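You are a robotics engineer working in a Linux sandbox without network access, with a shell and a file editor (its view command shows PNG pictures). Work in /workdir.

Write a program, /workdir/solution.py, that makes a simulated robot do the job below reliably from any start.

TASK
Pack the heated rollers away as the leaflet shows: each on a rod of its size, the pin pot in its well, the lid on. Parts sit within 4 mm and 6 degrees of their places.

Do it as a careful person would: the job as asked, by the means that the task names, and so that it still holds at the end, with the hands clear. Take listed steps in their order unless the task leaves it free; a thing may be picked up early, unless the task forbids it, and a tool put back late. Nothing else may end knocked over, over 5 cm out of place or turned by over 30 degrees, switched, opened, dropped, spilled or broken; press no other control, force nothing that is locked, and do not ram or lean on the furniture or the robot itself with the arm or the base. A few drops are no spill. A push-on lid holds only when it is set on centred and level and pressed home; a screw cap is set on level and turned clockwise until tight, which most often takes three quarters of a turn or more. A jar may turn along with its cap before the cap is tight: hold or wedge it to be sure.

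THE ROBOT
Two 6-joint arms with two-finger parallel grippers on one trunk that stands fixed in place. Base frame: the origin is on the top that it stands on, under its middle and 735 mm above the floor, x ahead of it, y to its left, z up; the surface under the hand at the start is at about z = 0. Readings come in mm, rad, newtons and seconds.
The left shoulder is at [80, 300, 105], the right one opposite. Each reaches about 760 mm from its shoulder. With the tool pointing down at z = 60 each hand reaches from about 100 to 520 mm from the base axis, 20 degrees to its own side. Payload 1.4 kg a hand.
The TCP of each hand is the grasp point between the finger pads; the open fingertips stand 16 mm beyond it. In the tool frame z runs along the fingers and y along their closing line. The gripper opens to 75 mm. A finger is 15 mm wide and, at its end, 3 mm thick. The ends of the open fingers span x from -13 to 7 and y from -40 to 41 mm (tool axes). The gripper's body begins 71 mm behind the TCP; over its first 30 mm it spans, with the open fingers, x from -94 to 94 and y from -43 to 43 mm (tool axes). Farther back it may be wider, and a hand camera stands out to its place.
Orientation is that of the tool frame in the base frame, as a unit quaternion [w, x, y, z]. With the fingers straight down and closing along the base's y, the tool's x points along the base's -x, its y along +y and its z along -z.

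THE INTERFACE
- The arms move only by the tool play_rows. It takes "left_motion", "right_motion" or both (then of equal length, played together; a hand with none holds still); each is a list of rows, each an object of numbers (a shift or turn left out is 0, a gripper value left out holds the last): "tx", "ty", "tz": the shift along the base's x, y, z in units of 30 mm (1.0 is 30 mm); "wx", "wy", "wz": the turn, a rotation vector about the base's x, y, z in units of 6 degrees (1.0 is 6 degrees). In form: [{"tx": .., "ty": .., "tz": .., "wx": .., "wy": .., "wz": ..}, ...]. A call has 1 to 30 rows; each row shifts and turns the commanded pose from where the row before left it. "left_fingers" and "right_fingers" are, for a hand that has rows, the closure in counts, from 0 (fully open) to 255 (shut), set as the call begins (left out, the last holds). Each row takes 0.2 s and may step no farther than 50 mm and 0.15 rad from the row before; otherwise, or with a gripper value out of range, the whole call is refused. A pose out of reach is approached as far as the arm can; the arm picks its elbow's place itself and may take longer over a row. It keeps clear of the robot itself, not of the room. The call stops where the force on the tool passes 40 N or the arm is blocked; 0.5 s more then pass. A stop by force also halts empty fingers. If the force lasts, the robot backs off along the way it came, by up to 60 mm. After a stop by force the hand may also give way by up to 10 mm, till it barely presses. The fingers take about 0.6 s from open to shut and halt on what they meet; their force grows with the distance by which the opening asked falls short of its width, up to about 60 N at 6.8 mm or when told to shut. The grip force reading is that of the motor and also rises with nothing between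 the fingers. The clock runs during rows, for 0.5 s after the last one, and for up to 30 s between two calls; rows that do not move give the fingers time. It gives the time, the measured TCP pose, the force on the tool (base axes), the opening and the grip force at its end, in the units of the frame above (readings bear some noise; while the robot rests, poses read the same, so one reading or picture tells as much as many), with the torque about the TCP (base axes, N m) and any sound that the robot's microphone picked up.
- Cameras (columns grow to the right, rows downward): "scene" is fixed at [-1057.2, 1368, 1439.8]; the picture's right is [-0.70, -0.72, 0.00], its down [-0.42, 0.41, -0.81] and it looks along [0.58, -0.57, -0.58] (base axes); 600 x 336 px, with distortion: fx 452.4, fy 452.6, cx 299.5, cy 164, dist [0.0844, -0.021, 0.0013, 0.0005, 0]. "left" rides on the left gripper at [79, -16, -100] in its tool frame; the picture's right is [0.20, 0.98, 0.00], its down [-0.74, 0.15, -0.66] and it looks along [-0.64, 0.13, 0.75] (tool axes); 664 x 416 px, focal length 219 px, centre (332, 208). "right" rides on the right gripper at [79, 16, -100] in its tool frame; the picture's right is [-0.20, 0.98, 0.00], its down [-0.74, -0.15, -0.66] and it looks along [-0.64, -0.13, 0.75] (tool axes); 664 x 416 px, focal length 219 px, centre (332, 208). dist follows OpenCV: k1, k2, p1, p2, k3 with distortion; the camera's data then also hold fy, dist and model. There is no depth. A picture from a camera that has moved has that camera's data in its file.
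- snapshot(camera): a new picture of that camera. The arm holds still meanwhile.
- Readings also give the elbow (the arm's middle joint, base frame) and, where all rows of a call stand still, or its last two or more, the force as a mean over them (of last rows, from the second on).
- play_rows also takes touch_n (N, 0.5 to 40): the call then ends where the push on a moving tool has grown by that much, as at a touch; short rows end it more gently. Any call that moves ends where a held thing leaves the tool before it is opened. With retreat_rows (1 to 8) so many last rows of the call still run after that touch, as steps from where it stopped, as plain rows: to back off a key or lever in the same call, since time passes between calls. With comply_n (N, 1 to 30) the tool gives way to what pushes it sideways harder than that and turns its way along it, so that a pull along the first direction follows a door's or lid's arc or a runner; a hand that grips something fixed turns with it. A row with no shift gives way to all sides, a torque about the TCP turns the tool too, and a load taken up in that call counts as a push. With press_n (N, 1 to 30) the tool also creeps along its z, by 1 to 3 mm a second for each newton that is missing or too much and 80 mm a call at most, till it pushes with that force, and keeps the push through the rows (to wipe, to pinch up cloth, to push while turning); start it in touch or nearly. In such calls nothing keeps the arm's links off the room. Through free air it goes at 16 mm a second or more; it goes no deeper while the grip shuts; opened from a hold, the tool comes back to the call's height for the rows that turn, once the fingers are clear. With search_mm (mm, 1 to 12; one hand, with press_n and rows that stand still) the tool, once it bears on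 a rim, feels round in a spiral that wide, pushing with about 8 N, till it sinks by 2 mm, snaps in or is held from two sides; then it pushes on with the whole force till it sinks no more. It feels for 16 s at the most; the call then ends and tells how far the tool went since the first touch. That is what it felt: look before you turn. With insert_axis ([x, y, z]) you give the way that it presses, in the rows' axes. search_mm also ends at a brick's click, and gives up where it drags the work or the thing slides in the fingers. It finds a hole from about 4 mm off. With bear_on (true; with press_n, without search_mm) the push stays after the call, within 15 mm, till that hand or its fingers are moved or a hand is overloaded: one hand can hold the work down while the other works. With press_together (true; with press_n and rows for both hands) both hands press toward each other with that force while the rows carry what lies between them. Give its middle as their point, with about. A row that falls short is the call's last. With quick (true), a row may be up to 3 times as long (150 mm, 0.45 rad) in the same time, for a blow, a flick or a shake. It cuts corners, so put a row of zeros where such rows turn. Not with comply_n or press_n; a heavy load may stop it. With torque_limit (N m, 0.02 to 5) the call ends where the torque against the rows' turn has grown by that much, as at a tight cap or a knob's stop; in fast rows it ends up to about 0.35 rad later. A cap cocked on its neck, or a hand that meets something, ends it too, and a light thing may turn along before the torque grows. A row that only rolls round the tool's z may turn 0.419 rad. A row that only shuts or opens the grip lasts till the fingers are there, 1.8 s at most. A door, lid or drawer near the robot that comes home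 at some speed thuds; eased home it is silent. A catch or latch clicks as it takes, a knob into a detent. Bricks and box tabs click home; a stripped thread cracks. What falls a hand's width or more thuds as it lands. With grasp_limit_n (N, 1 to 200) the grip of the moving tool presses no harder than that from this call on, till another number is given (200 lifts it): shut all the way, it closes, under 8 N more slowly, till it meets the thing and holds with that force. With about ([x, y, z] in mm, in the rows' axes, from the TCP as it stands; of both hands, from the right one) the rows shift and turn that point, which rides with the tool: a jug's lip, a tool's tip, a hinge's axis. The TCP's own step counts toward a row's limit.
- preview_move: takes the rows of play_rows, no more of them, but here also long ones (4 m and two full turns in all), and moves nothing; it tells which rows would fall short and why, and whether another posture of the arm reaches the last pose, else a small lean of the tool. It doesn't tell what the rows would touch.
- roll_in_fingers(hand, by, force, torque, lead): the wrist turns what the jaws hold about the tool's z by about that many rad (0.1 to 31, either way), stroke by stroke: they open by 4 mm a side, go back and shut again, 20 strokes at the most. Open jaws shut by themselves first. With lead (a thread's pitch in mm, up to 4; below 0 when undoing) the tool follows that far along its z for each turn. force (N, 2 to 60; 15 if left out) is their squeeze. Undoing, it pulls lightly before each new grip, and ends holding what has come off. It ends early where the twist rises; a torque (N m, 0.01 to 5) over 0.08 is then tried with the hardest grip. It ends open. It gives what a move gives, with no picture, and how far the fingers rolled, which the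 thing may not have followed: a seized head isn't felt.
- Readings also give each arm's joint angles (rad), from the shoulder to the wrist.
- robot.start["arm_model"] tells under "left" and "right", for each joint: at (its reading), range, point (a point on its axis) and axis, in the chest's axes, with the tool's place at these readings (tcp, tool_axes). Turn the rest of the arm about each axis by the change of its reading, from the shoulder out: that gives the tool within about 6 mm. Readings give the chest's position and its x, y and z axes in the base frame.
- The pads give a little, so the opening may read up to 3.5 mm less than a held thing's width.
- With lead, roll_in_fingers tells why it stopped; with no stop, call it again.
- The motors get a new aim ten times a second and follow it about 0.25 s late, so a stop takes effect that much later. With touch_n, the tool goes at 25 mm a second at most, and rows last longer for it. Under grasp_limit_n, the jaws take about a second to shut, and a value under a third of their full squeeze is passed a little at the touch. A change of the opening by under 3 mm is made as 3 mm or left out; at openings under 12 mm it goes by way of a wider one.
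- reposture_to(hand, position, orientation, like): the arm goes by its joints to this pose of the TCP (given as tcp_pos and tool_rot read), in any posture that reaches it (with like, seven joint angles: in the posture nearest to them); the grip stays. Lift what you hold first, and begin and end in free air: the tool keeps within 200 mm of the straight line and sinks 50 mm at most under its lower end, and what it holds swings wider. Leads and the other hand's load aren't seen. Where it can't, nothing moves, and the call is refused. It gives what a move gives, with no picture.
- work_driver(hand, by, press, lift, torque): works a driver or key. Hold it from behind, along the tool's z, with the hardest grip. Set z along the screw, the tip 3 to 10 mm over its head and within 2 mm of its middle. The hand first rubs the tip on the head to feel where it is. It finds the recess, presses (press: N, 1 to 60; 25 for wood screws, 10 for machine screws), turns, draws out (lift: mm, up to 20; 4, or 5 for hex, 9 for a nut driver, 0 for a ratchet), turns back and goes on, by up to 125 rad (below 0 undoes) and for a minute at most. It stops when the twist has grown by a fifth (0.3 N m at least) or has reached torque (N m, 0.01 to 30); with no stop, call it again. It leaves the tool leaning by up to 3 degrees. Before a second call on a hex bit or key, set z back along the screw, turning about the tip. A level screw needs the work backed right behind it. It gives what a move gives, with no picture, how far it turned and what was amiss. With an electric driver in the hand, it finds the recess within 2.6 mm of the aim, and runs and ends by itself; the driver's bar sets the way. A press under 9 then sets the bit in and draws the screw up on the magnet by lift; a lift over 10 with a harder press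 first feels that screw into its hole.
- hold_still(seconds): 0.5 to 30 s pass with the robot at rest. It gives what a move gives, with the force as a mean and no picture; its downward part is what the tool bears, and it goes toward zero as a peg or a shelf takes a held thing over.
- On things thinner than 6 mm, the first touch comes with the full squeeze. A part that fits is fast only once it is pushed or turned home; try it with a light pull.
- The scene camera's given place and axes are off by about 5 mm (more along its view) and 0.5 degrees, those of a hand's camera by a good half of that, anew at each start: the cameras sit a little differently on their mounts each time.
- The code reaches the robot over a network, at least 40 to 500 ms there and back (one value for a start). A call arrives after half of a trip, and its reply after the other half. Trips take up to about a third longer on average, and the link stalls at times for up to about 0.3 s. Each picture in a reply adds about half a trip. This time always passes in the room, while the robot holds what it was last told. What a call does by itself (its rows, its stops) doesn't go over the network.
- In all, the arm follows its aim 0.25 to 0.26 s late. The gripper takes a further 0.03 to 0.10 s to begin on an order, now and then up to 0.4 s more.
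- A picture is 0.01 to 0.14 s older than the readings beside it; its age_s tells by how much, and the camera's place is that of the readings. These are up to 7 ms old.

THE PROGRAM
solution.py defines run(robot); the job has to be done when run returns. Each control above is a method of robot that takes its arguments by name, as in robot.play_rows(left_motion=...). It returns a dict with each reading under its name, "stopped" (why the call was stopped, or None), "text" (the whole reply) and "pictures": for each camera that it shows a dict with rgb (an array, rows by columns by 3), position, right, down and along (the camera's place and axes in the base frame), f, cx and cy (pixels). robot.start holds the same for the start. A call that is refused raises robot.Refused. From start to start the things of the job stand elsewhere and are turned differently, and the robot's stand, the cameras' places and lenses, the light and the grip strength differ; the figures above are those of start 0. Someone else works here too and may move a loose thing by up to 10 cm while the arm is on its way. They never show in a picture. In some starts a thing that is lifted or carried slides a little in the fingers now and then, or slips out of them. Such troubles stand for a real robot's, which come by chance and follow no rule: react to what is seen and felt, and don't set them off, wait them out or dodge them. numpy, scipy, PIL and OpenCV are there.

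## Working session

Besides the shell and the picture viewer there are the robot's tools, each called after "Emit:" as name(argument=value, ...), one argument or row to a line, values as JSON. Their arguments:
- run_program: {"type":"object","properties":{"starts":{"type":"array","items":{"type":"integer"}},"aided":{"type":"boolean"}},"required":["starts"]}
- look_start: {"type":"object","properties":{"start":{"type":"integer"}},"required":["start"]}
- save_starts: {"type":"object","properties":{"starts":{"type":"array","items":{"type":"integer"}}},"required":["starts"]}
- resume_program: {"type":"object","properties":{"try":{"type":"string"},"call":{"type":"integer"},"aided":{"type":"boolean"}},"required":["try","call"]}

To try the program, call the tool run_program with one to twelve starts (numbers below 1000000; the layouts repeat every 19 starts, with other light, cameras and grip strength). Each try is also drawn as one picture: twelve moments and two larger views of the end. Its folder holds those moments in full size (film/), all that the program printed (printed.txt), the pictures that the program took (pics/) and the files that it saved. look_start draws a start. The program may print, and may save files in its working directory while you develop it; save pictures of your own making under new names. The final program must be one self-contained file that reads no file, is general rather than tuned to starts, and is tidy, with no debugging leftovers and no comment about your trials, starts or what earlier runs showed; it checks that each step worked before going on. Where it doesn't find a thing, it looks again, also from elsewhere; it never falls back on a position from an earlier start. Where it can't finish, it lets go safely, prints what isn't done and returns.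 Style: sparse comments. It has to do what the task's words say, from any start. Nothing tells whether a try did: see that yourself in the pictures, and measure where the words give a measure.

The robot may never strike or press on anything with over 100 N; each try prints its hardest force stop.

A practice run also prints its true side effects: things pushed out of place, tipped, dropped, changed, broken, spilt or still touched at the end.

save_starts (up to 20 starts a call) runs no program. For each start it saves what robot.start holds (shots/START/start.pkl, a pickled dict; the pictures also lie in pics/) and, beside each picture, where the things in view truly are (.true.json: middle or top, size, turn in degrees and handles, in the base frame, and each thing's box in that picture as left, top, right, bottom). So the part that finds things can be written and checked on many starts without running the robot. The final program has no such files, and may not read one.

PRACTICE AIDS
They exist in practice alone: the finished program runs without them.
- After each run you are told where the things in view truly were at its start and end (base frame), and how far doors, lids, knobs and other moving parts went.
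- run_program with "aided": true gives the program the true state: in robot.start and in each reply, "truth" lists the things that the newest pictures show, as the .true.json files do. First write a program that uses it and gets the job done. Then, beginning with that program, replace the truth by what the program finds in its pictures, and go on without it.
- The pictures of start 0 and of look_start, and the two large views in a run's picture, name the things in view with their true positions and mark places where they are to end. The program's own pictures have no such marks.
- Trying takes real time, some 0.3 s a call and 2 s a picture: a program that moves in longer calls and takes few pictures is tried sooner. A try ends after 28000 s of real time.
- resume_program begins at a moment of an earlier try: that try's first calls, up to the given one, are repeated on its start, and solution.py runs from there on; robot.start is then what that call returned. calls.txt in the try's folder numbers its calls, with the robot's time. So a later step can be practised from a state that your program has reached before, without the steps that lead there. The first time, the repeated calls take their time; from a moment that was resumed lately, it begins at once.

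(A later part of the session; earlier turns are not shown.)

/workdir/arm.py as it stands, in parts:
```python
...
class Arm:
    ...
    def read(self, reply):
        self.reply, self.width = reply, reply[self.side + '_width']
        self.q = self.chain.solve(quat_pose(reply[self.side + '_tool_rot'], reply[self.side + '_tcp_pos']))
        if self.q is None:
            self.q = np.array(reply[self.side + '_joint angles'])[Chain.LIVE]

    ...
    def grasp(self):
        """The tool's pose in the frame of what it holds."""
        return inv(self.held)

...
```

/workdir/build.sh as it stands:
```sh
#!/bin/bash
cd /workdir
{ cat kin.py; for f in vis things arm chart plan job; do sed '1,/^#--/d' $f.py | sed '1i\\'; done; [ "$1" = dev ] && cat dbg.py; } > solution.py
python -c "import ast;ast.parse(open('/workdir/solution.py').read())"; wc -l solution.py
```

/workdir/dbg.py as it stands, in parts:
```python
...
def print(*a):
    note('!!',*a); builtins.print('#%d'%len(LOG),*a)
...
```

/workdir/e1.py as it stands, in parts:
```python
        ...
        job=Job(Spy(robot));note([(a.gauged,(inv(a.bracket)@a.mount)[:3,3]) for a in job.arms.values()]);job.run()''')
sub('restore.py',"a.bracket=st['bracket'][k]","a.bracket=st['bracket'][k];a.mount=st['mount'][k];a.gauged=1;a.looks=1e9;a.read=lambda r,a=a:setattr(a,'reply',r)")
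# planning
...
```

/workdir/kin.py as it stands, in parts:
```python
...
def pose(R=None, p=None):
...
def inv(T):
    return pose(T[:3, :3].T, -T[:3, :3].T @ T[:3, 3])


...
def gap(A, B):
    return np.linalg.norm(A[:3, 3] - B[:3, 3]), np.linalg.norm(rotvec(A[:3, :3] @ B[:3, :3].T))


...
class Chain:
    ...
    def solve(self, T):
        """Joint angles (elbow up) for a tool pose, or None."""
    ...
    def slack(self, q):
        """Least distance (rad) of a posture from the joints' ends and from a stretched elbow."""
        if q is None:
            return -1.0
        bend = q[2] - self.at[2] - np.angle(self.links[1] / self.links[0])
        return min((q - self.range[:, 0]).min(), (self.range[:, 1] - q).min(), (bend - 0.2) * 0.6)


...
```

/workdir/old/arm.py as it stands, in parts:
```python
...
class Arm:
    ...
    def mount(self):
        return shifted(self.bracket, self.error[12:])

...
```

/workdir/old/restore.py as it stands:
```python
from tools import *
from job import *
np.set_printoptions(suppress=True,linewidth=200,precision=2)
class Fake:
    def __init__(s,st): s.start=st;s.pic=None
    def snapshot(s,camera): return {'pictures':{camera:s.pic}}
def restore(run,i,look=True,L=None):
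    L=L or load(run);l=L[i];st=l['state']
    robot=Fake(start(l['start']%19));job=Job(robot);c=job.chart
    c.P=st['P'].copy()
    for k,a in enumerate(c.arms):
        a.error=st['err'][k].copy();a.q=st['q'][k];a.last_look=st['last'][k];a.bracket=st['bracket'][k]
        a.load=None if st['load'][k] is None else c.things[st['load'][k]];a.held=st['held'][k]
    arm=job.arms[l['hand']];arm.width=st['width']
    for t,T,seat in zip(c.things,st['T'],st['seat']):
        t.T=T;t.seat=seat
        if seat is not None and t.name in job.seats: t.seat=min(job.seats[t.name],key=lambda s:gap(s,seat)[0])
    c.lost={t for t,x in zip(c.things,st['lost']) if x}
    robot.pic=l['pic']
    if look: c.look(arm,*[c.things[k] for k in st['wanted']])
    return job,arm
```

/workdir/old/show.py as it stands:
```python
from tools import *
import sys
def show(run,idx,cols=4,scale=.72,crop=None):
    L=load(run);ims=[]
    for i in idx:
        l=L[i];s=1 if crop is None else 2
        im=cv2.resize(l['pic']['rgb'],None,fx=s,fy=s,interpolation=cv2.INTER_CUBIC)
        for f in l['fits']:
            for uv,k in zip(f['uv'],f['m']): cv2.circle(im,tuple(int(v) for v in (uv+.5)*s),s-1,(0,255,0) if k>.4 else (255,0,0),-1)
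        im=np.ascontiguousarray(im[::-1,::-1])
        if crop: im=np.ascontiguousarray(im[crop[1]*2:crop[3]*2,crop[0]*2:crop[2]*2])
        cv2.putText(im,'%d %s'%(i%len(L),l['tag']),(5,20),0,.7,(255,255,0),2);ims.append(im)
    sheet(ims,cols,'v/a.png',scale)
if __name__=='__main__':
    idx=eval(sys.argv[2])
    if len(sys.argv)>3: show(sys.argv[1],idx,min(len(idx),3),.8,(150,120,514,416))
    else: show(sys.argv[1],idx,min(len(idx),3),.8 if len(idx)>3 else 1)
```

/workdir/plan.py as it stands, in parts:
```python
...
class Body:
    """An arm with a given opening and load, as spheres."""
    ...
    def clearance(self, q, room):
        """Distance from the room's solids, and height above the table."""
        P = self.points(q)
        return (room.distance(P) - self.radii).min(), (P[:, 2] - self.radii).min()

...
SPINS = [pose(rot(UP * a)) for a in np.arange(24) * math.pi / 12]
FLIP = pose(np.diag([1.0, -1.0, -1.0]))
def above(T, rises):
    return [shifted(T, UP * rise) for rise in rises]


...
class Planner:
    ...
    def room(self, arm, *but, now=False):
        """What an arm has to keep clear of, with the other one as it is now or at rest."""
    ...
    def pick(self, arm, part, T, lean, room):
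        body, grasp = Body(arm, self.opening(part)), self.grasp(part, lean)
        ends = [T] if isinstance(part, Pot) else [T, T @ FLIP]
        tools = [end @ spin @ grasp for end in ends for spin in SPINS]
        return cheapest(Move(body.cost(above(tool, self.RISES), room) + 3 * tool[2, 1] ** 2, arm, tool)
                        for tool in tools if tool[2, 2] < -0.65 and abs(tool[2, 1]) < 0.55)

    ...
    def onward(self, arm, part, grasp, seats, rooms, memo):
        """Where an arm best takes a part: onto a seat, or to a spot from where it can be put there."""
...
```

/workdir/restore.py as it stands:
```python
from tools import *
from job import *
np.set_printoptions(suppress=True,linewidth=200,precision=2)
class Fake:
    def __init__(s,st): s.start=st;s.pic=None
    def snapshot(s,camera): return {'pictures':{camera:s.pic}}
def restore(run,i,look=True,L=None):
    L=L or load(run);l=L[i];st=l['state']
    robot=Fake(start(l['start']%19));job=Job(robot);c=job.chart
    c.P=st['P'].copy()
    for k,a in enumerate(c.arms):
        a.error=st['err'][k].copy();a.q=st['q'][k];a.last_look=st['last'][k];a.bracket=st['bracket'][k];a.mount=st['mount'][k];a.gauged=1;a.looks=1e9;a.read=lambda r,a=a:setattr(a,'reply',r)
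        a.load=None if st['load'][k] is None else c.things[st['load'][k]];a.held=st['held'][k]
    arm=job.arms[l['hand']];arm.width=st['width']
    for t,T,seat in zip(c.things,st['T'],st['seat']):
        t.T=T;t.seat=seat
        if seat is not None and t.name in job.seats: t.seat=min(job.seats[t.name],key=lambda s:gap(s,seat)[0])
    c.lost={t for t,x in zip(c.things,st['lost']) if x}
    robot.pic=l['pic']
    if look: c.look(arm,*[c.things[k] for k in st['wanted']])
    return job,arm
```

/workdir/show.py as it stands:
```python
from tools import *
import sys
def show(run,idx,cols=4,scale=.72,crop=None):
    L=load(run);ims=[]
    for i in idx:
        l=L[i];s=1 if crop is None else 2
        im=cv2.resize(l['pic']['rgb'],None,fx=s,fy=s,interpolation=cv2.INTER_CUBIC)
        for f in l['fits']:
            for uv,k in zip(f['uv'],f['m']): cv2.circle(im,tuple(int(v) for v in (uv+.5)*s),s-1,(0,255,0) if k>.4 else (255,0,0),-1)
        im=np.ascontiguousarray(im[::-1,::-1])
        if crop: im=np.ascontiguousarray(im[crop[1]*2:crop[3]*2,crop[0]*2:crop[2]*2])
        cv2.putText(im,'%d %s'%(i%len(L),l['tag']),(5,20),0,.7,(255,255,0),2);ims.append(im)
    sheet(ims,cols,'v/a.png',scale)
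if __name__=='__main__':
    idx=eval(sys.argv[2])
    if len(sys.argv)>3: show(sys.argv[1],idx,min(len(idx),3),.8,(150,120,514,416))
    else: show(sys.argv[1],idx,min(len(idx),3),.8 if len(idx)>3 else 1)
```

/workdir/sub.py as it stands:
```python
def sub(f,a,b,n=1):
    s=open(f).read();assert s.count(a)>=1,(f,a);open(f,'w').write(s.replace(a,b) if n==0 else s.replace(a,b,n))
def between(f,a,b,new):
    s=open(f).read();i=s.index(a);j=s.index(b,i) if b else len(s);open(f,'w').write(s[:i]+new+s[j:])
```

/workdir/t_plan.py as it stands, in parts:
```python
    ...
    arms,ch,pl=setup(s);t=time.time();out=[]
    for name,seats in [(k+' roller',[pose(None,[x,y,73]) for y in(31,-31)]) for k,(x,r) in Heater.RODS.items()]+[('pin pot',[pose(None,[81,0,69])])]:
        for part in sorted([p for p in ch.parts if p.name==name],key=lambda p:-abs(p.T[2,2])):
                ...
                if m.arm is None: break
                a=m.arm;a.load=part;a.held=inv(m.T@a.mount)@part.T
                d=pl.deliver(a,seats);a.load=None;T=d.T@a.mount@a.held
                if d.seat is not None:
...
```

Emit:
run_program(
  starts=[7,9,10,11,12,13],
  aided=true,
)

```text
start 7: the program crashed; ended at 9 s after 5 calls; force stops 0; side effects: none; picture: runs/012_start7/film.png
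truly, at the start (base frame, mm): roller heater middle [351.0, 30.0, 48.0], turned -95.0 degrees; large hair roller middle [408.0, -194.0, 35.0], turned -90.0 degrees; large hair roller middle [276.0, -318.0, 22.0], turned -168.0 degrees; medium hair roller middle [406.0, -330.0, 35.0], turned -90.0 degrees; medium hair roller middle [334.0, -194.0, 35.0], turned -90.0 degrees; small hair roller middle [412.0, -262.0, 35.0], turned -90.0 degrees; small hair roller middle [264.0, -210.0, 17.0], turned -10.0 degrees; hair pin pot middle [344.0, -290.0, 31.0], turned -90.0 degrees; roller heater lid middle [237.0, 330.0, 53.0], turned -103.0 degrees; roller tray middle [338.0, -260.0, 8.0], turned -90.0 degrees; roller leaflet middle [622.0, 64.0, 133.0], turned -88.0 degrees
truly, at the end (base frame, mm): roller heater middle [351.0, 30.0, 48.0], turned -95.0 degrees; large hair roller middle [408.0, -194.0, 35.0], turned -90.0 degrees; large hair roller middle [276.0, -318.0, 22.0], turned -168.0 degrees; medium hair roller middle [406.0, -330.0, 35.0], turned -90.0 degrees; medium hair roller middle [334.0, -194.0, 35.0], turned -90.0 degrees; small hair roller middle [412.0, -262.0, 35.0], turned -90.0 degrees; small hair roller middle [264.0, -210.0, 17.0], turned -10.0 degrees; hair pin pot middle [344.0, -290.0, 31.0], turned -90.0 degrees; roller heater lid middle [237.0, 330.0, 53.0], turned -103.0 degrees; roller tray middle [338.0, -260.0, 8.0], turned -90.0 degrees; roller leaflet middle [622.0, 64.0, 133.0], turned -88.0 degrees
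Traceback (most recent call last):
  File "solution.py", line 1760, in run
    job=Job(Spy(robot));note([(a.gauged,(inv(a.bracket)@a.mount)[:3,3]) for a in job.arms.values()]);job.run()
                                                                                                     ~~~~~~~^^
  File "solution.py", line 1691, in run
    self.survey()
    ~~~~~~~~~~~^^
  File "solution.py", line 1487, in survey
    self.look_from(*view)
    ~~~~~~~~~~~~~~^^^^^^^
  File "solution.py", line 1481, in look_from
    self.chart.look(arm)
    ~~~~~~~~~~~~~~~^^^^^
  File "solution.py", line 1729, in look
    t=time.time();r=_look(self,arm,*wanted);spy=arm.robot
                    ~~~~~^^^^^^^^^^^^^^^^^^
  File "solution.py", line 1115, in look
    view = arm.view()
  File "solution.py", line 801, in view
    self.read(self.robot.snapshot(camera=self.side))
    ~~~~~~~~~^^^^^^^^^^^^^^^^^^^^^^^^^^^^^^^^^^^^^^^
  File "solution.py", line 738, in read
    self.reply, self.width = reply, reply[self.side + '_width']
                                    ~~~~~^^^^^^^^^^^^^^^^^^^^^^
KeyError: 'left_width'

start 9: the program crashed; ended at 8 s after 5 calls; force stops 0; side effects: none; picture: runs/012_start9/film.png
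truly, at the start (base frame, mm): roller heater middle [252.0, 5.0, 48.0], turned -4.0 degrees; large hair roller middle [399.0, -176.0, 35.0], turned -84.0 degrees; large hair roller middle [281.0, -314.0, 22.0], turned -162.0 degrees; medium hair roller middle [412.0, -312.0, 35.0], turned -84.0 degrees; medium hair roller middle [325.0, -185.0, 35.0], turned -84.0 degrees; small hair roller middle [410.0, -244.0, 35.0], turned -84.0 degrees; small hair roller middle [257.0, -208.0, 17.0], turned -4.0 degrees; hair pin pot middle [346.0, -279.0, 31.0], turned -84.0 degrees; roller heater lid middle [361.0, 382.0, 53.0], turned 74.0 degrees; roller tray middle [337.0, -250.0, 8.0], turned -84.0 degrees; roller leaflet middle [607.0, -95.0, 133.0], turned -94.0 degrees
truly, at the end (base frame, mm): roller heater middle [252.0, 5.0, 48.0], turned -4.0 degrees; large hair roller middle [399.0, -176.0, 35.0], turned -84.0 degrees; large hair roller middle [281.0, -314.0, 22.0], turned -162.0 degrees; medium hair roller middle [412.0, -312.0, 35.0], turned -84.0 degrees; medium hair roller middle [325.0, -185.0, 35.0], turned -84.0 degrees; small hair roller middle [410.0, -244.0, 35.0], turned -84.0 degrees; small hair roller middle [257.0, -208.0, 17.0], turned -4.0 degrees; hair pin pot middle [346.0, -279.0, 31.0], turned -84.0 degrees; roller heater lid middle [361.0, 382.0, 53.0], turned 74.0 degrees; roller tray middle [337.0, -250.0, 8.0], turned -84.0 degrees
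Traceback (most recent call last):
  File "solution.py", line 1760, in run
    job=Job(Spy(robot));note([(a.gauged,(inv(a.bracket)@a.mount)[:3,3]) for a in job.arms.values()]);job.run()
                                                                                                     ~~~~~~~^^
  File "solution.py", line 1691, in run
    self.survey()
    ~~~~~~~~~~~^^
  File "solution.py", line 1487, in survey
    self.look_from(*view)
    ~~~~~~~~~~~~~~^^^^^^^
  File "solution.py", line 1481, in look_from
    self.chart.look(arm)
    ~~~~~~~~~~~~~~~^^^^^
  File "solution.py", line 1729, in look
    t=time.time();r=_look(self,arm,*wanted);spy=arm.robot
                    ~~~~~^^^^^^^^^^^^^^^^^^
  File "solution.py", line 1115, in look
    view = arm.view()
  File "solution.py", line 801, in view
    self.read(self.robot.snapshot(camera=self.side))
    ~~~~~~~~~^^^^^^^^^^^^^^^^^^^^^^^^^^^^^^^^^^^^^^^
  File "solution.py", line 738, in read
    self.reply, self.width = reply, reply[self.side + '_width']
                                    ~~~~~^^^^^^^^^^^^^^^^^^^^^^
KeyError: 'left_width'

start 10: the program crashed; ended at 8 s after 5 calls; force stops 0; side effects: none; picture: runs/012_start10/film.png
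truly, at the start (base frame, mm): roller heater middle [284.0, 171.0, 48.0], turned -175.0 degrees; large hair roller middle [351.0, -93.0, 35.0], turned -88.0 degrees; large hair roller middle [222.0, -221.0, 22.0], turned -166.0 degrees; medium hair roller middle [352.0, -229.0, 35.0], turned -88.0 degrees; medium hair roller middle [277.0, -95.0, 35.0], turned -88.0 degrees; small hair roller middle [357.0, -161.0, 35.0], turned -88.0 degrees; small hair roller middle [207.0, -113.0, 17.0], turned -8.0 degrees; hair pin pot middle [289.0, -191.0, 31.0], turned -88.0 degrees; roller heater lid middle [256.0, 418.0, 53.0], turned 49.0 degrees; roller leaflet middle [545.0, 169.0, 133.0], turned -95.0 degrees; roller tray middle [283.0, -161.0, 8.0], turned -88.0 degrees
truly, at the end (base frame, mm): roller heater middle [284.0, 171.0, 48.0], turned -175.0 degrees; large hair roller middle [351.0, -93.0, 35.0], turned -88.0 degrees; large hair roller middle [222.0, -221.0, 22.0], turned -166.0 degrees; medium hair roller middle [352.0, -229.0, 35.0], turned -88.0 degrees; medium hair roller middle [277.0, -95.0, 35.0], turned -88.0 degrees; small hair roller middle [357.0, -161.0, 35.0], turned -88.0 degrees; small hair roller middle [207.0, -113.0, 17.0], turned -8.0 degrees; hair pin pot middle [289.0, -191.0, 31.0], turned -88.0 degrees; roller heater lid middle [256.0, 418.0, 53.0], turned 49.0 degrees; roller leaflet middle [545.0, 169.0, 133.0], turned -95.0 degrees; roller tray middle [283.0, -161.0, 8.0], turned -88.0 degrees; folded shorts middle [94.0, -745.0, 24.0], turned -89.0 degrees; folded shorts middle [86.0, -748.0, 8.0], turned -91.0 degrees; pink pyjama shorts middle [472.0, -759.0, 34.0], its own corners (two of the hem, then the upper outer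 ends) [[426.0, -749.0, 1.0], [435.0, -878.0, 1.0], [539.0, -877.0, 6.0], [565.0, -729.0, 2.0]], the middle of its top edge [492.0, -835.0, 1.0], 18% lying open
Traceback (most recent call last):
  File "solution.py", line 1760, in run
    job=Job(Spy(robot));note([(a.gauged,(inv(a.bracket)@a.mount)[:3,3]) for a in job.arms.values()]);job.run()
                                                                                                     ~~~~~~~^^
  File "solution.py", line 1691, in run
    self.survey()
    ~~~~~~~~~~~^^
  File "solution.py", line 1487, in survey
    self.look_from(*view)
    ~~~~~~~~~~~~~~^^^^^^^
  File "solution.py", line 1481, in look_from
    self.chart.look(arm)
    ~~~~~~~~~~~~~~~^^^^^
  File "solution.py", line 1729, in look
    t=time.time();r=_look(self,arm,*wanted);spy=arm.robot
                    ~~~~~^^^^^^^^^^^^^^^^^^
  File "solution.py", line 1115, in look
    view = arm.view()
  File "solution.py", line 801, in view
    self.read(self.robot.snapshot(camera=self.side))
    ~~~~~~~~~^^^^^^^^^^^^^^^^^^^^^^^^^^^^^^^^^^^^^^^
  File "solution.py", line 738, in read
    self.reply, self.width = reply, reply[self.side + '_width']
                                    ~~~~~^^^^^^^^^^^^^^^^^^^^^^
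KeyError: 'left_width'

start 11: the program crashed; ended at 8 s after 5 calls; force stops 0; side effects: none; picture: runs/012_start11/film.png
truly, at the start (base frame, mm): roller heater middle [243.0, 25.0, 48.0], turned 29.0 degrees; large hair roller middle [408.0, -194.0, 35.0], turned -90.0 degrees; large hair roller middle [276.0, -318.0, 22.0], turned -168.0 degrees; medium hair roller middle [406.0, -330.0, 35.0], turned -90.0 degrees; medium hair roller middle [334.0, -194.0, 35.0], turned -90.0 degrees; small hair roller middle [412.0, -262.0, 35.0], turned -90.0 degrees; small hair roller middle [264.0, -210.0, 17.0], turned -10.0 degrees; hair pin pot middle [344.0, -290.0, 31.0], turned -90.0 degrees; roller heater lid middle [313.0, 348.0, 53.0], turned 178.0 degrees; roller tray middle [338.0, -260.0, 8.0], turned -90.0 degrees; roller leaflet middle [605.0, -8.0, 133.0], turned -85.0 degrees
truly, at the end (base frame, mm): roller heater middle [243.0, 25.0, 48.0], turned 29.0 degrees; large hair roller middle [408.0, -194.0, 35.0], turned -90.0 degrees; large hair roller middle [276.0, -318.0, 22.0], turned -168.0 degrees; medium hair roller middle [406.0, -330.0, 35.0], turned -90.0 degrees; medium hair roller middle [334.0, -194.0, 35.0], turned -90.0 degrees; small hair roller middle [412.0, -262.0, 35.0], turned -90.0 degrees; small hair roller middle [264.0, -210.0, 17.0], turned -10.0 degrees; hair pin pot middle [344.0, -290.0, 31.0], turned -90.0 degrees; roller heater lid middle [313.0, 348.0, 53.0], turned 178.0 degrees; roller tray middle [338.0, -260.0, 8.0], turned -90.0 degrees; roller leaflet middle [605.0, -8.0, 133.0], turned -85.0 degrees
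Traceback (most recent call last):
  File "solution.py", line 1760, in run
    job=Job(Spy(robot));note([(a.gauged,(inv(a.bracket)@a.mount)[:3,3]) for a in job.arms.values()]);job.run()
                                                                                                     ~~~~~~~^^
  File "solution.py", line 1691, in run
    self.survey()
    ~~~~~~~~~~~^^
  File "solution.py", line 1487, in survey
    self.look_from(*view)
    ~~~~~~~~~~~~~~^^^^^^^
  File "solution.py", line 1481, in look_from
    self.chart.look(arm)
    ~~~~~~~~~~~~~~~^^^^^
  File "solution.py", line 1729, in look
    t=time.time();r=_look(self,arm,*wanted);spy=arm.robot
                    ~~~~~^^^^^^^^^^^^^^^^^^
  File "solution.py", line 1115, in look
    view = arm.view()
  File "solution.py", line 801, in view
    self.read(self.robot.snapshot(camera=self.side))
    ~~~~~~~~~^^^^^^^^^^^^^^^^^^^^^^^^^^^^^^^^^^^^^^^
  File "solution.py", line 738, in read
    self.reply, self.width = reply, reply[self.side + '_width']
                                    ~~~~~^^^^^^^^^^^^^^^^^^^^^^
KeyError: 'left_width'

start 12: the program crashed; ended at 9 s after 5 calls; force stops 0; side effects: none; picture: runs/012_start12/film.png
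truly, at the start (base frame, mm): roller heater middle [357.0, 75.0, 48.0], turned 156.0 degrees; large hair roller middle [408.0, -144.0, 35.0], turned -90.0 degrees; large hair roller middle [276.0, -268.0, 22.0], turned -168.0 degrees; medium hair roller middle [406.0, -280.0, 35.0], turned -90.0 degrees; medium hair roller middle [334.0, -144.0, 35.0], turned -90.0 degrees; small hair roller middle [412.0, -212.0, 35.0], turned -90.0 degrees; small hair roller middle [264.0, -160.0, 17.0], turned -10.0 degrees; hair pin pot middle [344.0, -240.0, 31.0], turned -90.0 degrees; roller heater lid middle [364.0, 414.0, 53.0], turned 151.0 degrees; roller tray middle [338.0, -210.0, 8.0], turned -90.0 degrees; roller leaflet middle [620.0, 69.0, 133.0], turned -92.0 degrees
truly, at the end (base frame, mm): roller heater middle [357.0, 75.0, 48.0], turned 156.0 degrees; large hair roller middle [408.0, -144.0, 35.0], turned -90.0 degrees; large hair roller middle [276.0, -268.0, 22.0], turned -168.0 degrees; medium hair roller middle [406.0, -280.0, 35.0], turned -90.0 degrees; medium hair roller middle [334.0, -144.0, 35.0], turned -90.0 degrees; small hair roller middle [412.0, -212.0, 35.0], turned -90.0 degrees; small hair roller middle [264.0, -160.0, 17.0], turned -10.0 degrees; hair pin pot middle [344.0, -240.0, 31.0], turned -90.0 degrees; roller heater lid middle [364.0, 414.0, 53.0], turned 151.0 degrees; roller tray middle [338.0, -210.0, 8.0], turned -90.0 degrees; roller leaflet middle [620.0, 69.0, 133.0], turned -92.0 degrees; folded shorts middle [144.0, -795.0, 24.0], turned -89.0 degrees; folded shorts middle [136.0, -798.0, 8.0], turned -91.0 degrees
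Traceback (most recent call last):
  File "solution.py", line 1760, in run
    job=Job(Spy(robot));note([(a.gauged,(inv(a.bracket)@a.mount)[:3,3]) for a in job.arms.values()]);job.run()
                                                                                                     ~~~~~~~^^
  File "solution.py", line 1691, in run
    self.survey()
    ~~~~~~~~~~~^^
  File "solution.py", line 1487, in survey
    self.look_from(*view)
    ~~~~~~~~~~~~~~^^^^^^^
  File "solution.py", line 1481, in look_from
    self.chart.look(arm)
    ~~~~~~~~~~~~~~~^^^^^
  File "solution.py", line 1729, in look
    t=time.time();r=_look(self,arm,*wanted);spy=arm.robot
                    ~~~~~^^^^^^^^^^^^^^^^^^
  File "solution.py", line 1115, in look
    view = arm.view()
  File "solution.py", line 801, in view
    self.read(self.robot.snapshot(camera=self.side))
    ~~~~~~~~~^^^^^^^^^^^^^^^^^^^^^^^^^^^^^^^^^^^^^^^
  File "solution.py", line 738, in read
    self.reply, self.width = reply, reply[self.side + '_width']
                                    ~~~~~^^^^^^^^^^^^^^^^^^^^^^
KeyError: 'left_width'

start 13: the program crashed; ended at 10 s after 5 calls; force stops 0; side effects: none; picture: runs/012_start13/film.png
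truly, at the start (base frame, mm): roller heater middle [365.0, -18.0, 48.0], turned 18.0 degrees; large hair roller middle [407.0, -250.0, 35.0], turned -91.0 degrees; large hair roller middle [274.0, -372.0, 22.0], turned -169.0 degrees; medium hair roller middle [404.0, -386.0, 35.0], turned -91.0 degrees; medium hair roller middle [333.0, -249.0, 35.0], turned -91.0 degrees; small hair roller middle [411.0, -318.0, 35.0], turned -91.0 degrees; small hair roller middle [263.0, -264.0, 17.0], turned -11.0 degrees; hair pin pot middle [342.0, -345.0, 31.0], turned -91.0 degrees; roller heater lid middle [271.0, 287.0, 53.0], turned -124.0 degrees; roller tray middle [337.0, -315.0, 8.0], turned -91.0 degrees; roller leaflet middle [623.0, -30.0, 133.0], turned -90.0 degrees
truly, at the end (base frame, mm): roller heater middle [365.0, -18.0, 48.0], turned 18.0 degrees; large hair roller middle [407.0, -250.0, 35.0], turned -91.0 degrees; large hair roller middle [274.0, -372.0, 22.0], turned -169.0 degrees; medium hair roller middle [404.0, -386.0, 35.0], turned -91.0 degrees; medium hair roller middle [333.0, -249.0, 35.0], turned -91.0 degrees; small hair roller middle [411.0, -318.0, 35.0], turned -91.0 degrees; small hair roller middle [263.0, -264.0, 17.0], turned -11.0 degrees; hair pin pot middle [342.0, -345.0, 31.0], turned -91.0 degrees; roller heater lid middle [271.0, 287.0, 53.0], turned -124.0 degrees; roller tray middle [337.0, -315.0, 8.0], turned -91.0 degrees; roller leaflet middle [623.0, -30.0, 133.0], turned -90.0 degrees
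Traceback (most recent call last):
  File "solution.py", line 1760, in run
    job=Job(Spy(robot));note([(a.gauged,(inv(a.bracket)@a.mount)[:3,3]) for a in job.arms.values()]);job.run()
                                                                                                     ~~~~~~~^^
  File "solution.py", line 1691, in run
    self.survey()
    ~~~~~~~~~~~^^
  File "solution.py", line 1487, in survey
    self.look_from(*view)
    ~~~~~~~~~~~~~~^^^^^^^
  File "solution.py", line 1481, in look_from
    self.chart.look(arm)
    ~~~~~~~~~~~~~~~^^^^^
  File "solution.py", line 1729, in look
    t=time.time();r=_look(self,arm,*wanted);spy=arm.robot
                    ~~~~~^^^^^^^^^^^^^^^^^^
  File "solution.py", line 1115, in look
    view = arm.view()
  File "solution.py", line 801, in view
    self.read(self.robot.snapshot(camera=self.side))
    ~~~~~~~~~^^^^^^^^^^^^^^^^^^^^^^^^^^^^^^^^^^^^^^^
  File "solution.py", line 738, in read
    self.reply, self.width = reply, reply[self.side + '_width']
                                    ~~~~~^^^^^^^^^^^^^^^^^^^^^^
KeyError: 'left_width'
```

```bash
cd /workdir && python - <<'E'
from sub import *
sub('arm.py','''        self.read(self.robot.snapshot(camera=self.side))
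        picture = self.reply['pictures'][self.side]
''','''        picture = self.robot.snapshot(camera=self.side)['pictures'][self.side]
''')
sub('restore.py',";a.read=lambda r,a=a:setattr(a,'reply',r)","")
sub('t_plan.py','inv(m.T@a.mount)@part.T','inv(m.T)@part.T');sub('t_plan.py','d.T@a.mount@a.held','d.T@a.held');sub('t_plan.py','pose(None,[x,y,73])','pose(None,[x,y,75.3])');sub('t_plan.py','[81,0,69]','[81,0,70.6]')
E
./build.sh dev; rm -rf runs/012_*; python t_plan.py 0 3 7 9 13 17
```

```text
1761 solution.py
0 lar:l30/2.0 lar:r-33/8.1>(140,100)l22/1.4 med:r30/5.5>(165,50)l22/1.4 med:l22/1.6 sma:r30/2.5 sma:r43/8.1>(190,25)l22/1.5 pin:r22/2.0 lid l5/5.8 17s
3 lar:r22/1.5 lar:r-33/8.5>(390,25)r22/1.5 med:r22/1.7 med:l22/1.6 sma:r30/2.2 sma:r43/8.4>(240,-125)l22/1.6 pin:l30/2.4 lid l10/4.4 10s
7 lar:r30/2.1 lar:r-33/8.5>(190,50)l22/1.3 med:r22/1.7 med:r30/2.0 sma:r22/1.6 sma:r-33/7.4>(290,-225)r22/1.7 pin:r22/1.6 lid l15/5.4 11s
9 lar:r22/1.5 lar:r-33/9.0>(290,175)l22/1.3 med:r22/1.6 med:r22/1.6 sma:r22/1.5 sma:r-33/7.2>(290,-200)r22/1.6 pin:r22/1.6 lid l20/4.2 7s
13 lar:r22/1.5 lar:r-28/8.8>(165,-74)l22/1.3 med:r22/1.5 med:r22/1.5 sma:r22/1.5 sma:r-33/7.5>(290,-275)r22/1.7 pin:r30/2.3 lid l20/5.0 8s
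17 lar:r22/1.5 lar:r-33/8.7>(415,50)l22/1.5 med:r22/1.7 med:r22/1.6 sma:r22/1.5 sma:r-33/7.1>(290,-225)r22/1.5 pin:r22/1.6 lid l20/4.5 6s
```

Emit:
run_program(
  starts=[7],
  aided=true,
)

```text
start 7: the program ran to its end; ended at 442 s after 263 calls; force stops 0; side effects: roller small is still touched; picture: runs/013_start7/film.png
truly, at the start (base frame, mm): roller heater middle [351.0, 30.0, 48.0], turned -95.0 degrees; large hair roller middle [408.0, -194.0, 35.0], turned -90.0 degrees; large hair roller middle [276.0, -318.0, 22.0], turned -168.0 degrees; medium hair roller middle [406.0, -330.0, 35.0], turned -90.0 degrees; medium hair roller middle [334.0, -194.0, 35.0], turned -90.0 degrees; small hair roller middle [412.0, -262.0, 35.0], turned -90.0 degrees; small hair roller middle [264.0, -210.0, 17.0], turned -10.0 degrees; hair pin pot middle [344.0, -290.0, 31.0], turned -90.0 degrees; roller heater lid middle [237.0, 330.0, 53.0], turned -103.0 degrees; roller tray middle [338.0, -260.0, 8.0], turned -90.0 degrees; roller leaflet middle [622.0, 64.0, 133.0], turned -88.0 degrees
truly, at the end (base frame, mm): roller heater middle [352.0, 30.0, 48.0], turned -95.0 degrees; large hair roller middle [328.0, 113.0, 75.0], turned -39.0 degrees; large hair roller middle [389.0, 109.0, 75.0], turned -169.0 degrees; medium hair roller middle [384.0, 51.0, 75.0], turned -31.0 degrees; medium hair roller middle [322.0, 57.0, 75.0], turned -43.0 degrees; small hair roller middle [319.0, 5.0, 75.0], turned -19.0 degrees; small hair roller middle [228.0, -413.0, 200.0], turned -115.0 degrees; hair pin pot middle [344.0, -290.0, 31.0], turned -90.0 degrees; roller heater lid middle [237.0, 330.0, 53.0], turned -103.0 degrees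; roller tray middle [338.0, -260.0, 8.0], turned -90.0 degrees
#95 the small roller does not go in
#95 there is no way to move the small roller
#95 there is no way to move the small roller
#95 there is no way to move the small roller
#95 there is no way to move the small roller
#95 there is no way to move the small roller
#95 Not done: ['small roller', 'pin pot', 'lid']
```

```bash
cd /workdir && head -1 runs/013_start7/log.txt; tail -112 runs/013_start7/log.txt | head -75 | cut -c1-230; python show.py runs/013_start7 "[-22,-20,-17,-14,-3,-1]" crop
```

```text
[(np.float64(0.9052026069696654), array([ 0.8, -1.3, -2. ])), (np.float64(0.8838402559301739), array([-2.5, -0. , -2.9]))]
    r grip<pick 3 err [ 1.8  1.1 -0.5] F [-3.7 -3.  -2. ] w 46.1 0.0 t 332.7
    r travel<pick 12 err [ 0.6  0.9 -0.4] F [ 0.7 -0.2  0.8] w 46.1 0.1 t 335.9
#63 pick r  sma 0.78/86 [ 264.3 -213.5   16.9] tru[ 257. -211.   17.] 
    r reach<pick 3 err [-0.6  0.8 -1.1] F [ 0.2 -0.1  0.9] w 46.1 0.0 t 338.1
    r reach<pick 2 err [-1.5  0.2 -3.5] F [ 2.1  2.4 -0.3] w 46.1 0.0 t 339.4
    r reach<pick 2 err [-0.8 -0.1 -3.3] F [ 1.1  2.2 -0.4] w 46.1 0.0 t 340.6
#64 pick r  sma 0.73/81 [ 264.4 -213.2   16.9] tru[ 257. -211.   17.] 
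    r reach<pick 9 err [-0.5  0.2 -2.2] F [-0.1 -1.   1.4] w 46.1 0.1 t 344.0
    r reach<pick 2 err [ 3.2 -1.9 -2.7] F [-0.3 -0.5 -0.3] w 46.1 0.1 t 345.3
    r reach<pick 2 err [ 3.1  0.2 -4.1] F [ 0.6  0.  -1.6] w 46.1 0.0 t 346.5
    r grip<pick 8 err [ 3.  -0.1 -4. ] F [ 1.1  0.7 -1. ] w 24.7 23.3 t 350.1
    r withdraw<pick 5 err [ 4.  -0.1 -5. ] F [ 0.7  0.5 -2.1] w 24.7 23.0 t 351.9
#65 pick r  sma 0.71/59 [ 264.8 -211.5   57.1] tru[ 257. -209.   57.] inhand [14.7 -0.5 19.5] [67.  -0.3] 
    r travel<insert 21 err [ -3.3  -7.2 -11.7] F [-0.7 -3.4  1.4] w 24.7 23.0 t 358.7
#66 insert r  hea 0.79/115 [359.9  29.1   0.5] tru[352.  30.  48.] sma 0.68/59 [382.5 -10.9 123. ] tru[373. -13. 122.] inhand [18.4 -0.2 19.7] [70.9  0.5] 
    r centre<insert 3 err [ -6.5  -2.8 -14. ] F [ 1.   1.  -0.5] w 24.7 23.1 t 361.1
#67 centre r  hea 0.75/65 [360.7  30.2   0.5] tru[352.  30.  48.] sma 0.74/63 [375.1   3.1 121.4] tru[365.   2. 120.] inhand [18.7 -0.2 17.8] [73.9  0.5] 
      away [-17.5   1.2  45.9] tilt 5.8
    r centre<insert 3 err [-14.7  -1.4 -17.4] F [-4.1 -1.4 -0.1] w 24.7 22.5 t 363.4
#68 centre r  hea 0.76/61 [361.5  31.    0.5] tru[352.  30.  48.] sma 0.74/64 [374.7   2.8 122.5] tru[364.   2. 122.] inhand [19.2 -0.1 17.2] [75.6  0.7] 
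      away [-18.6   0.6  47. ] tilt 5.2
    r centre<insert 3 err [-18.1   0.9 -14.6] F [-6.7 -0.6  0.4] w 24.7 22.8 t 365.7
#69 centre r  hea 0.72/52 [361.2  31.3   0.5] tru[352.  30.  48.] sma 0.73/62 [375.5   6.5 126.1] tru[365.   5. 125.] inhand [19.4 -0.1 16.9] [76.1  0.9] 
      away [-17.2   4.8  50.7] tilt 4.4
    r centre<insert 3 err [-3.8 -0.2 -6. ] F [-3.1 -0.8 -0.3] w 24.7 22.8 t 368.0
#70 centre r  hea 0.74/55 [360.4  31.2   0.5] tru[352.  30.  48.] sma 0.72/62 [399.6   5.3 143.7] tru[390.   2. 142.] inhand [18.9 -0.2 17.5] [75.7  1. ] 
      away [11.5  4.6 68.2] tilt 3.3
    r centre<insert 3 err [-0.3  1.1 -4.1] F [ 1.4  0.2 -2.1] w 24.7 23.1 t 370.1
#71 centre r  hea 0.74/57 [359.6  31.4   0.5] tru[352.  30.  48.] sma 0.72/62 [397.3   3.4 137.4] tru[388.   0. 136.] inhand [19.1 -0.1 17.1] [76.2  0.9] 
      away [ 9.7  1.7 61.9] tilt 2.5
    r centre<insert 2 err [-0.4  0.5 -5.1] F [2.6 0.6 0.1] w 24.7 23.4 t 372.1
#72 centre r  hea 0.76/58 [359.3  31.8   0.5] tru[352.  30.  48.] sma 0.70/60 [394.7   4.1 138.5] tru[385.   1. 137.] inhand [18.9 -0.2 17.3] [75.8  0.8] 
      away [ 7.2  2.2 63. ] tilt 2.0
    r insert 13 err [0.3 1.2 0.3] F [-0.1 -2.3  3. ] w 24.7 22.5 t 376.2
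#73 insert r  hea 0.71/59 [359.7  32.5   0.5] tru[352.  30.  48.] sma 0.71/61 [396.8   6.3 129.2] tru[387.   3. 128.] inhand [18.9 -0.2 17.4] [75.8  0.6] 
      away [ 9.4  4.  53.7] tilt 3.0
    r withdraw<insert 3 err [ 1.6  1.  -3.1] F [ 0.5 -0.7 -2.3] w 24.7 22.8 t 378.3
    r centre<insert 5 err [ 2.2  0.2 -2.5] F [ 2.9  1.4 -0.2] w 24.7 23.0 t 380.1
#74 centre r  hea 0.75/56 [359.5  32.6   0.5] tru[352.  30.  48.] sma 0.71/61 [393.4   3.7 136.7] tru[384.   1. 135.] inhand [19.  -0.2 17.3] [75.9  0.7] 
      away [ 5.6  1.  61.1] tilt 2.0
    r centre<insert 2 err [ 0.6 -0.2 -5. ] F [-0.4 -1.3 -2.4] w 24.7 23.2 t 382.0
#75 centre r  hea 0.72/55 [359.6  32.4   0.5] tru[352.  30.  48.] sma 0.71/61 [392.3   4.8 138.1] tru[383.   2. 136.] inhand [19.  -0.2 17.1] [75.9  0.6] 
      away [ 4.4  2.3 62.6] tilt 1.8
    r centre<insert 2 err [ 3.6 -1.2 -4.9] F [-0.7 -0.5 -2.9] w 24.7 22.9 t 383.9
#76 centre r  hea 0.75/57 [359.6  32.2   0.5] tru[352.  30.  48.] sma 0.70/60 [391.5   5.6 138.4] tru[382.   3. 137.] inhand [19.  -0.2 17.1] [75.9  0.9] 
      away [ 3.2  3.4 62.9] tilt 1.5
    r centre<insert 2 err [ 3.7 -0.7 -2.5] F [ 0.   1.  -0.1] w 24.7 22.8 t 385.9
#77 centre r  hea 0.76/56 [359.9  32.1   0.5] tru[352.  30.  48.] sma 0.71/61 [391.    4.8 136.9] tru[381.   2. 135.] inhand [19.2 -0.1 17. ] [75.9  0.9] 
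      away [ 2.6  2.4 61.4] tilt 1.5
    r centre<insert 2 err [ 1.9 -1.1 -2.6] F [-2.1 -0.8 -1.4] w 24.7 23.1 t 387.8
#78 centre r  hea 0.73/56 [360.5  31.7   0.5] tru[352.  30.  48.] sma 0.70/60 [391.7   3.4 136.1] tru[381.   2. 134.] inhand [19.1 -0.1 17.1] [75.9  0.8] 
      away [ 2.6  1.4 60.5] tilt 1.1
    r centre<insert 2 err [ 2.2 -1.6 -2.2] F [-1.2  0.3  1.2] w 24.7 23.1 t 389.7
#79 centre r  hea 0.71/55 [360.5  31.8   0.5] tru[352.  30.  48.] sma 0.68/58 [391.8   2.4 135.2] tru[382.   0. 134.] inhand [19.3 -0.1 16.9] [76.2  0.6] 
      away [ 2.6  0.1 59.7] tilt 0.8
    r insert 10 err [1.4 0.1 2.2] F [-2.4 -3.1  4.7] w 24.7 23.2 t 393.2
#80 insert r  hea 0.71/58 [360.1  32.6   0.5] tru[352.  30.  48.] sma 0.61/67 [390.5   6.3 127. ] tru[381.   3. 126.] inhand [19.5 -0.2 15.9] [78.3  0.4] 
      away [ 1.8  2.7 51.4] tilt 1.4
    r withdraw<insert 3 err [ 4.2 -1.  -5.9] F [ 0.1  0.6 -2.5] w 24.7 22.8 t 395.4
    r centre<insert 3 err [ 2.5 -0.5 -4.5] F [-1.6 -0.6  2. ] w 24.7 23.4 t 396.8
#81 centre r  hea 0.72/53 [360.7  32.2   0.5] tru[352.  30.  48.] sma 0.65/70 [393.    5.8 135.1] tru[382.   3. 133.] inhand [19.1 -0.3 16.3] [78.7  0.7] 
      away [ 3.2  3.1 59.6] tilt 0.4
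    r centre<insert 2 err [ 2.5 -1.  -7.2] F [ 2.4  1.6 -0.1] w 24.7 22.5 t 398.8
#82 centre r  hea 0.76/55 [360.6  31.8   0.5] tru[352.  30.  48.] sma 0.65/70 [391.5   3.6 134.1] tru[381.   1. 132.] inhand [19.  -0.3 16.3] [78.6  0.6] 
      away [ 1.9  1.4 58.5] tilt 0.4
    r centre<insert 2 err [ 2.2 -1.  -6.7] F [ 1.8  0.9 -0.2] w 24.7 23.1 t 400.8
#83 centre r  hea 0.72/57 [358.5  32.8   0.5] tru[352.  30.  48.] sma 0.65/71 [386.2   2.8 129.6] tru[378.   0. 128.] inhand [19.2 -0.2 16.1] [79.1  0.3] 
      away [-1.7 -1.  54. ] tilt 0.5
    r centre<insert 2 err [-0.4 -2.3 -7.2] F [-1.5 -0.3 -0.9] w 24.7 23.0 t 402.9
#84 centre r  hea 0.73/54 [358.5  32.7   0.5] tru[352.  30.  48.] sma 0.64/69 [389.5   4.7 135.9] tru[381.   1. 134.] inhand [19.1 -0.3 16.2] [79.   0.6] 
      away [ 2.1  1.5 60.4] tilt 1.1
    r centre<insert 2 err [ 1.3 -1.7 -3. ] F [-3.  -0.3 -2.1] w 24.7 22.4 t 405.0
#85 centre r  hea 0.74/55 [358.6  32.8   0.5] tru[352.  30.  48.] sma 0.64/69 [390.1   4.4 136.3] tru[381.   1. 135.] inhand [19.1 -0.3 16.2] [79.1  0.7] 
      away [ 2.7  1.1 60.7] tilt 1.2
    r centre<insert 2 err [ 1.9 -2.  -3.1] F [-0.7 -0.3  0.3] w 24.7 22.6 t 407.0
```

View /workdir/v/a.png

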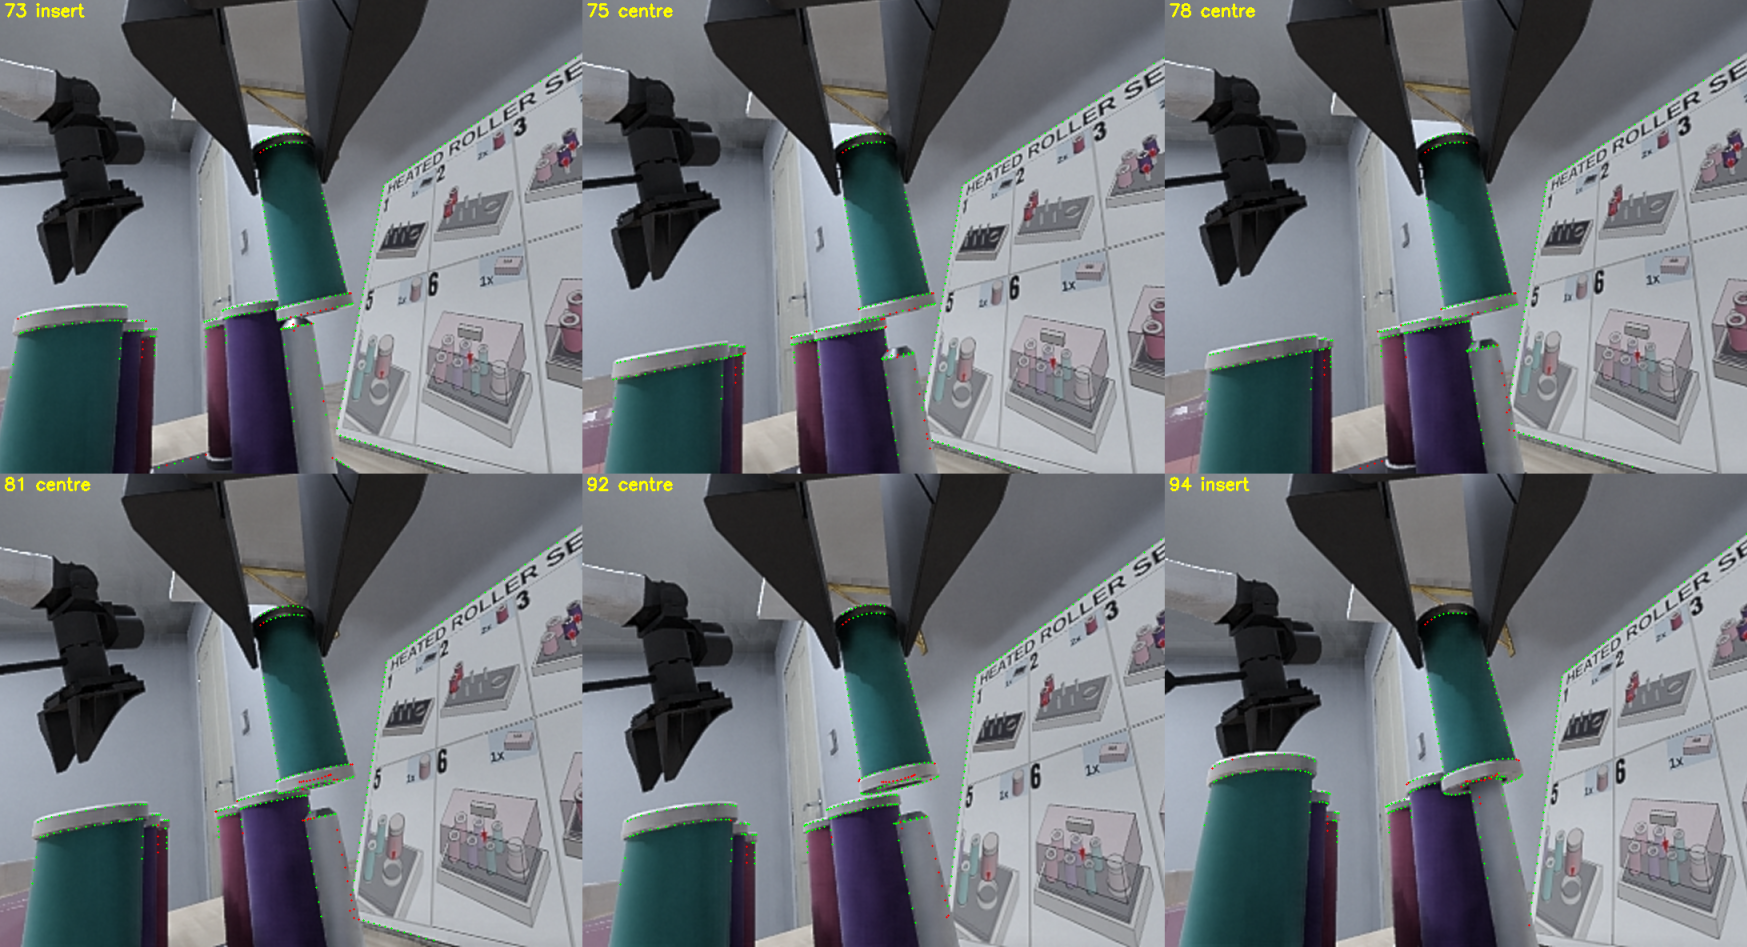

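```bash
cd /workdir && cat > t_d.py <<'E'
from restore import *
from t_plan import desc
job,arm=restore('runs/013_start7',62);c=job.chart;pl=job.planner
part=[p for p in c.parts if p.seat is None][0];print(part.name,part.T[:3,3],part.T[:3,2])
seats=[s for s in job.seats[part.name] if not any(p.seat is not None and gap(p.seat,s)[0]<1 for p in c.parts)]
rooms={a:pl.room(a,part) for a in c.arms};memo={}
for a in c.arms:
  print(a.side,np.degrees(a.bias))
  for lean in (62,57,67,-47,52):
    m=pl.pick(a,part,part.T,lean,rooms[a])
    print(a.side,lean,m.cost, None if m.cost==math.inf else (lambda t:(t.cost,t.seat is None))(pl.onward(a,part,pl.grasp(part,lean),seats,rooms,memo)))
print([(round(x[0],1),x[1].side,x[2]) for x in memo['ways']])
a=c.arms[1]
for lean in (57,62):
  body=Body(a,46);g=pl.grasp(part,lean)
  for end in (part.T,part.T@FLIP):
    for k,sp in enumerate(SPINS):
        T=end@sp@g
        if T[2,2]<-.65 and abs(T[2,1])<.55:
            qs=[a.chain.solve(t) for t in above(T,pl.RISES)]
            print(lean,k,T[2,1].round(2),[round(a.chain.slack(q-a.bias),2) for q in qs if q is not None],[round(body.clearance(q,rooms[a])[0],1) for q in qs if q is not None])
E
python t_d.py
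```

```text
small roller [ 263.24 -211.67   17.02] [-0.09 -1.   -0.  ]
left [-1.06  0.79 -1.05  1.13 -0.38  0.57]
left 62 inf None
left 57 inf None
left 67 inf None
left -47 inf None
left 52 inf None
right [ 1.27 -0.85  0.62 -2.07  4.72  3.07]
right 62 inf None
right 57 inf None
right 67 2.8468966890706717 (np.float64(14.940166514936063), False)
right -47 inf None
right 52 inf None
[(np.float64(1.2), 'left', 22), (np.float64(1.4), 'right', 22), (np.float64(1.5), 'right', 30)]
57 16 -0.5 [np.float64(0.27), np.float64(0.19), np.float64(0.09)] [np.float64(-6.0), np.float64(7.2), np.float64(22.7)]
57 17 -0.26 [np.float64(0.46), np.float64(0.38), np.float64(0.27)] [np.float64(-2.0), np.float64(18.0), np.float64(33.7)]
57 18 -0.0 [np.float64(0.57), np.float64(0.56), np.float64(0.45)] [np.float64(0.5), np.float64(12.3), np.float64(37.2)]
57 19 0.26 [np.float64(0.39), np.float64(0.45), np.float64(0.52)] [np.float64(-2.6), np.float64(7.7), np.float64(31.4)]
57 20 0.5 [np.float64(0.21), np.float64(0.27), np.float64(0.35)] [np.float64(-6.6), np.float64(7.9), np.float64(27.4)]
57 4 -0.5 [np.float64(0.44), np.float64(0.37), np.float64(0.27)] [np.float64(-4.5), np.float64(11.2), np.float64(29.2)]
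57 5 -0.26 [np.float64(0.36), np.float64(0.28), np.float64(0.19)] [np.float64(-5.9), np.float64(10.7), np.float64(32.4)]
57 6 0.0 [np.float64(0.23), np.float64(0.16), np.float64(0.07)] [np.float64(-9.6), np.float64(10.4), np.float64(28.5)]
57 7 0.26 [np.float64(0.09), np.float64(0.02), np.float64(-0.07)] [np.float64(-20.1), np.float64(-0.1), np.float64(16.9)]
57 8 0.5 [np.float64(-0.08), np.float64(-0.14), np.float64(-0.22)] [np.float64(-29.6), np.float64(-12.0), np.float64(6.2)]
62 16 -0.5 [np.float64(0.26), np.float64(0.18), np.float64(0.08)] [np.float64(-5.8), np.float64(8.2), np.float64(23.4)]
62 17 -0.26 [np.float64(0.46), np.float64(0.37), np.float64(0.26)] [np.float64(-1.8), np.float64(18.2), np.float64(35.2)]
62 18 -0.0 [np.float64(0.57), np.float64(0.56), np.float64(0.45)] [np.float64(0.5), np.float64(12.5), np.float64(37.4)]
62 19 0.26 [np.float64(0.38), np.float64(0.44), np.float64(0.52)] [np.float64(-1.8), np.float64(7.8), np.float64(31.6)]
62 20 0.5 [np.float64(0.19), np.float64(0.26), np.float64(0.34)] [np.float64(-4.2), np.float64(8.1), np.float64(27.6)]
62 4 -0.5 [np.float64(0.54), np.float64(0.45), np.float64(0.35)] [np.float64(-3.3), np.float64(11.2), np.float64(29.3)]
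62 5 -0.26 [np.float64(0.43), np.float64(0.35), np.float64(0.25)] [np.float64(-1.8), np.float64(10.9), np.float64(32.6)]
62 6 0.0 [np.float64(0.29), np.float64(0.22), np.float64(0.13)] [np.float64(0.0), np.float64(14.0), np.float64(37.9)]
62 7 0.26 [np.float64(0.13), np.float64(0.07), np.float64(-0.02)] [np.float64(-10.7), np.float64(6.8), np.float64(25.1)]
62 8 0.5 [np.float64(-0.04), np.float64(-0.11), np.float64(-0.19)] [np.float64(-23.6), np.float64(-3.6), np.float64(12.1)]
```

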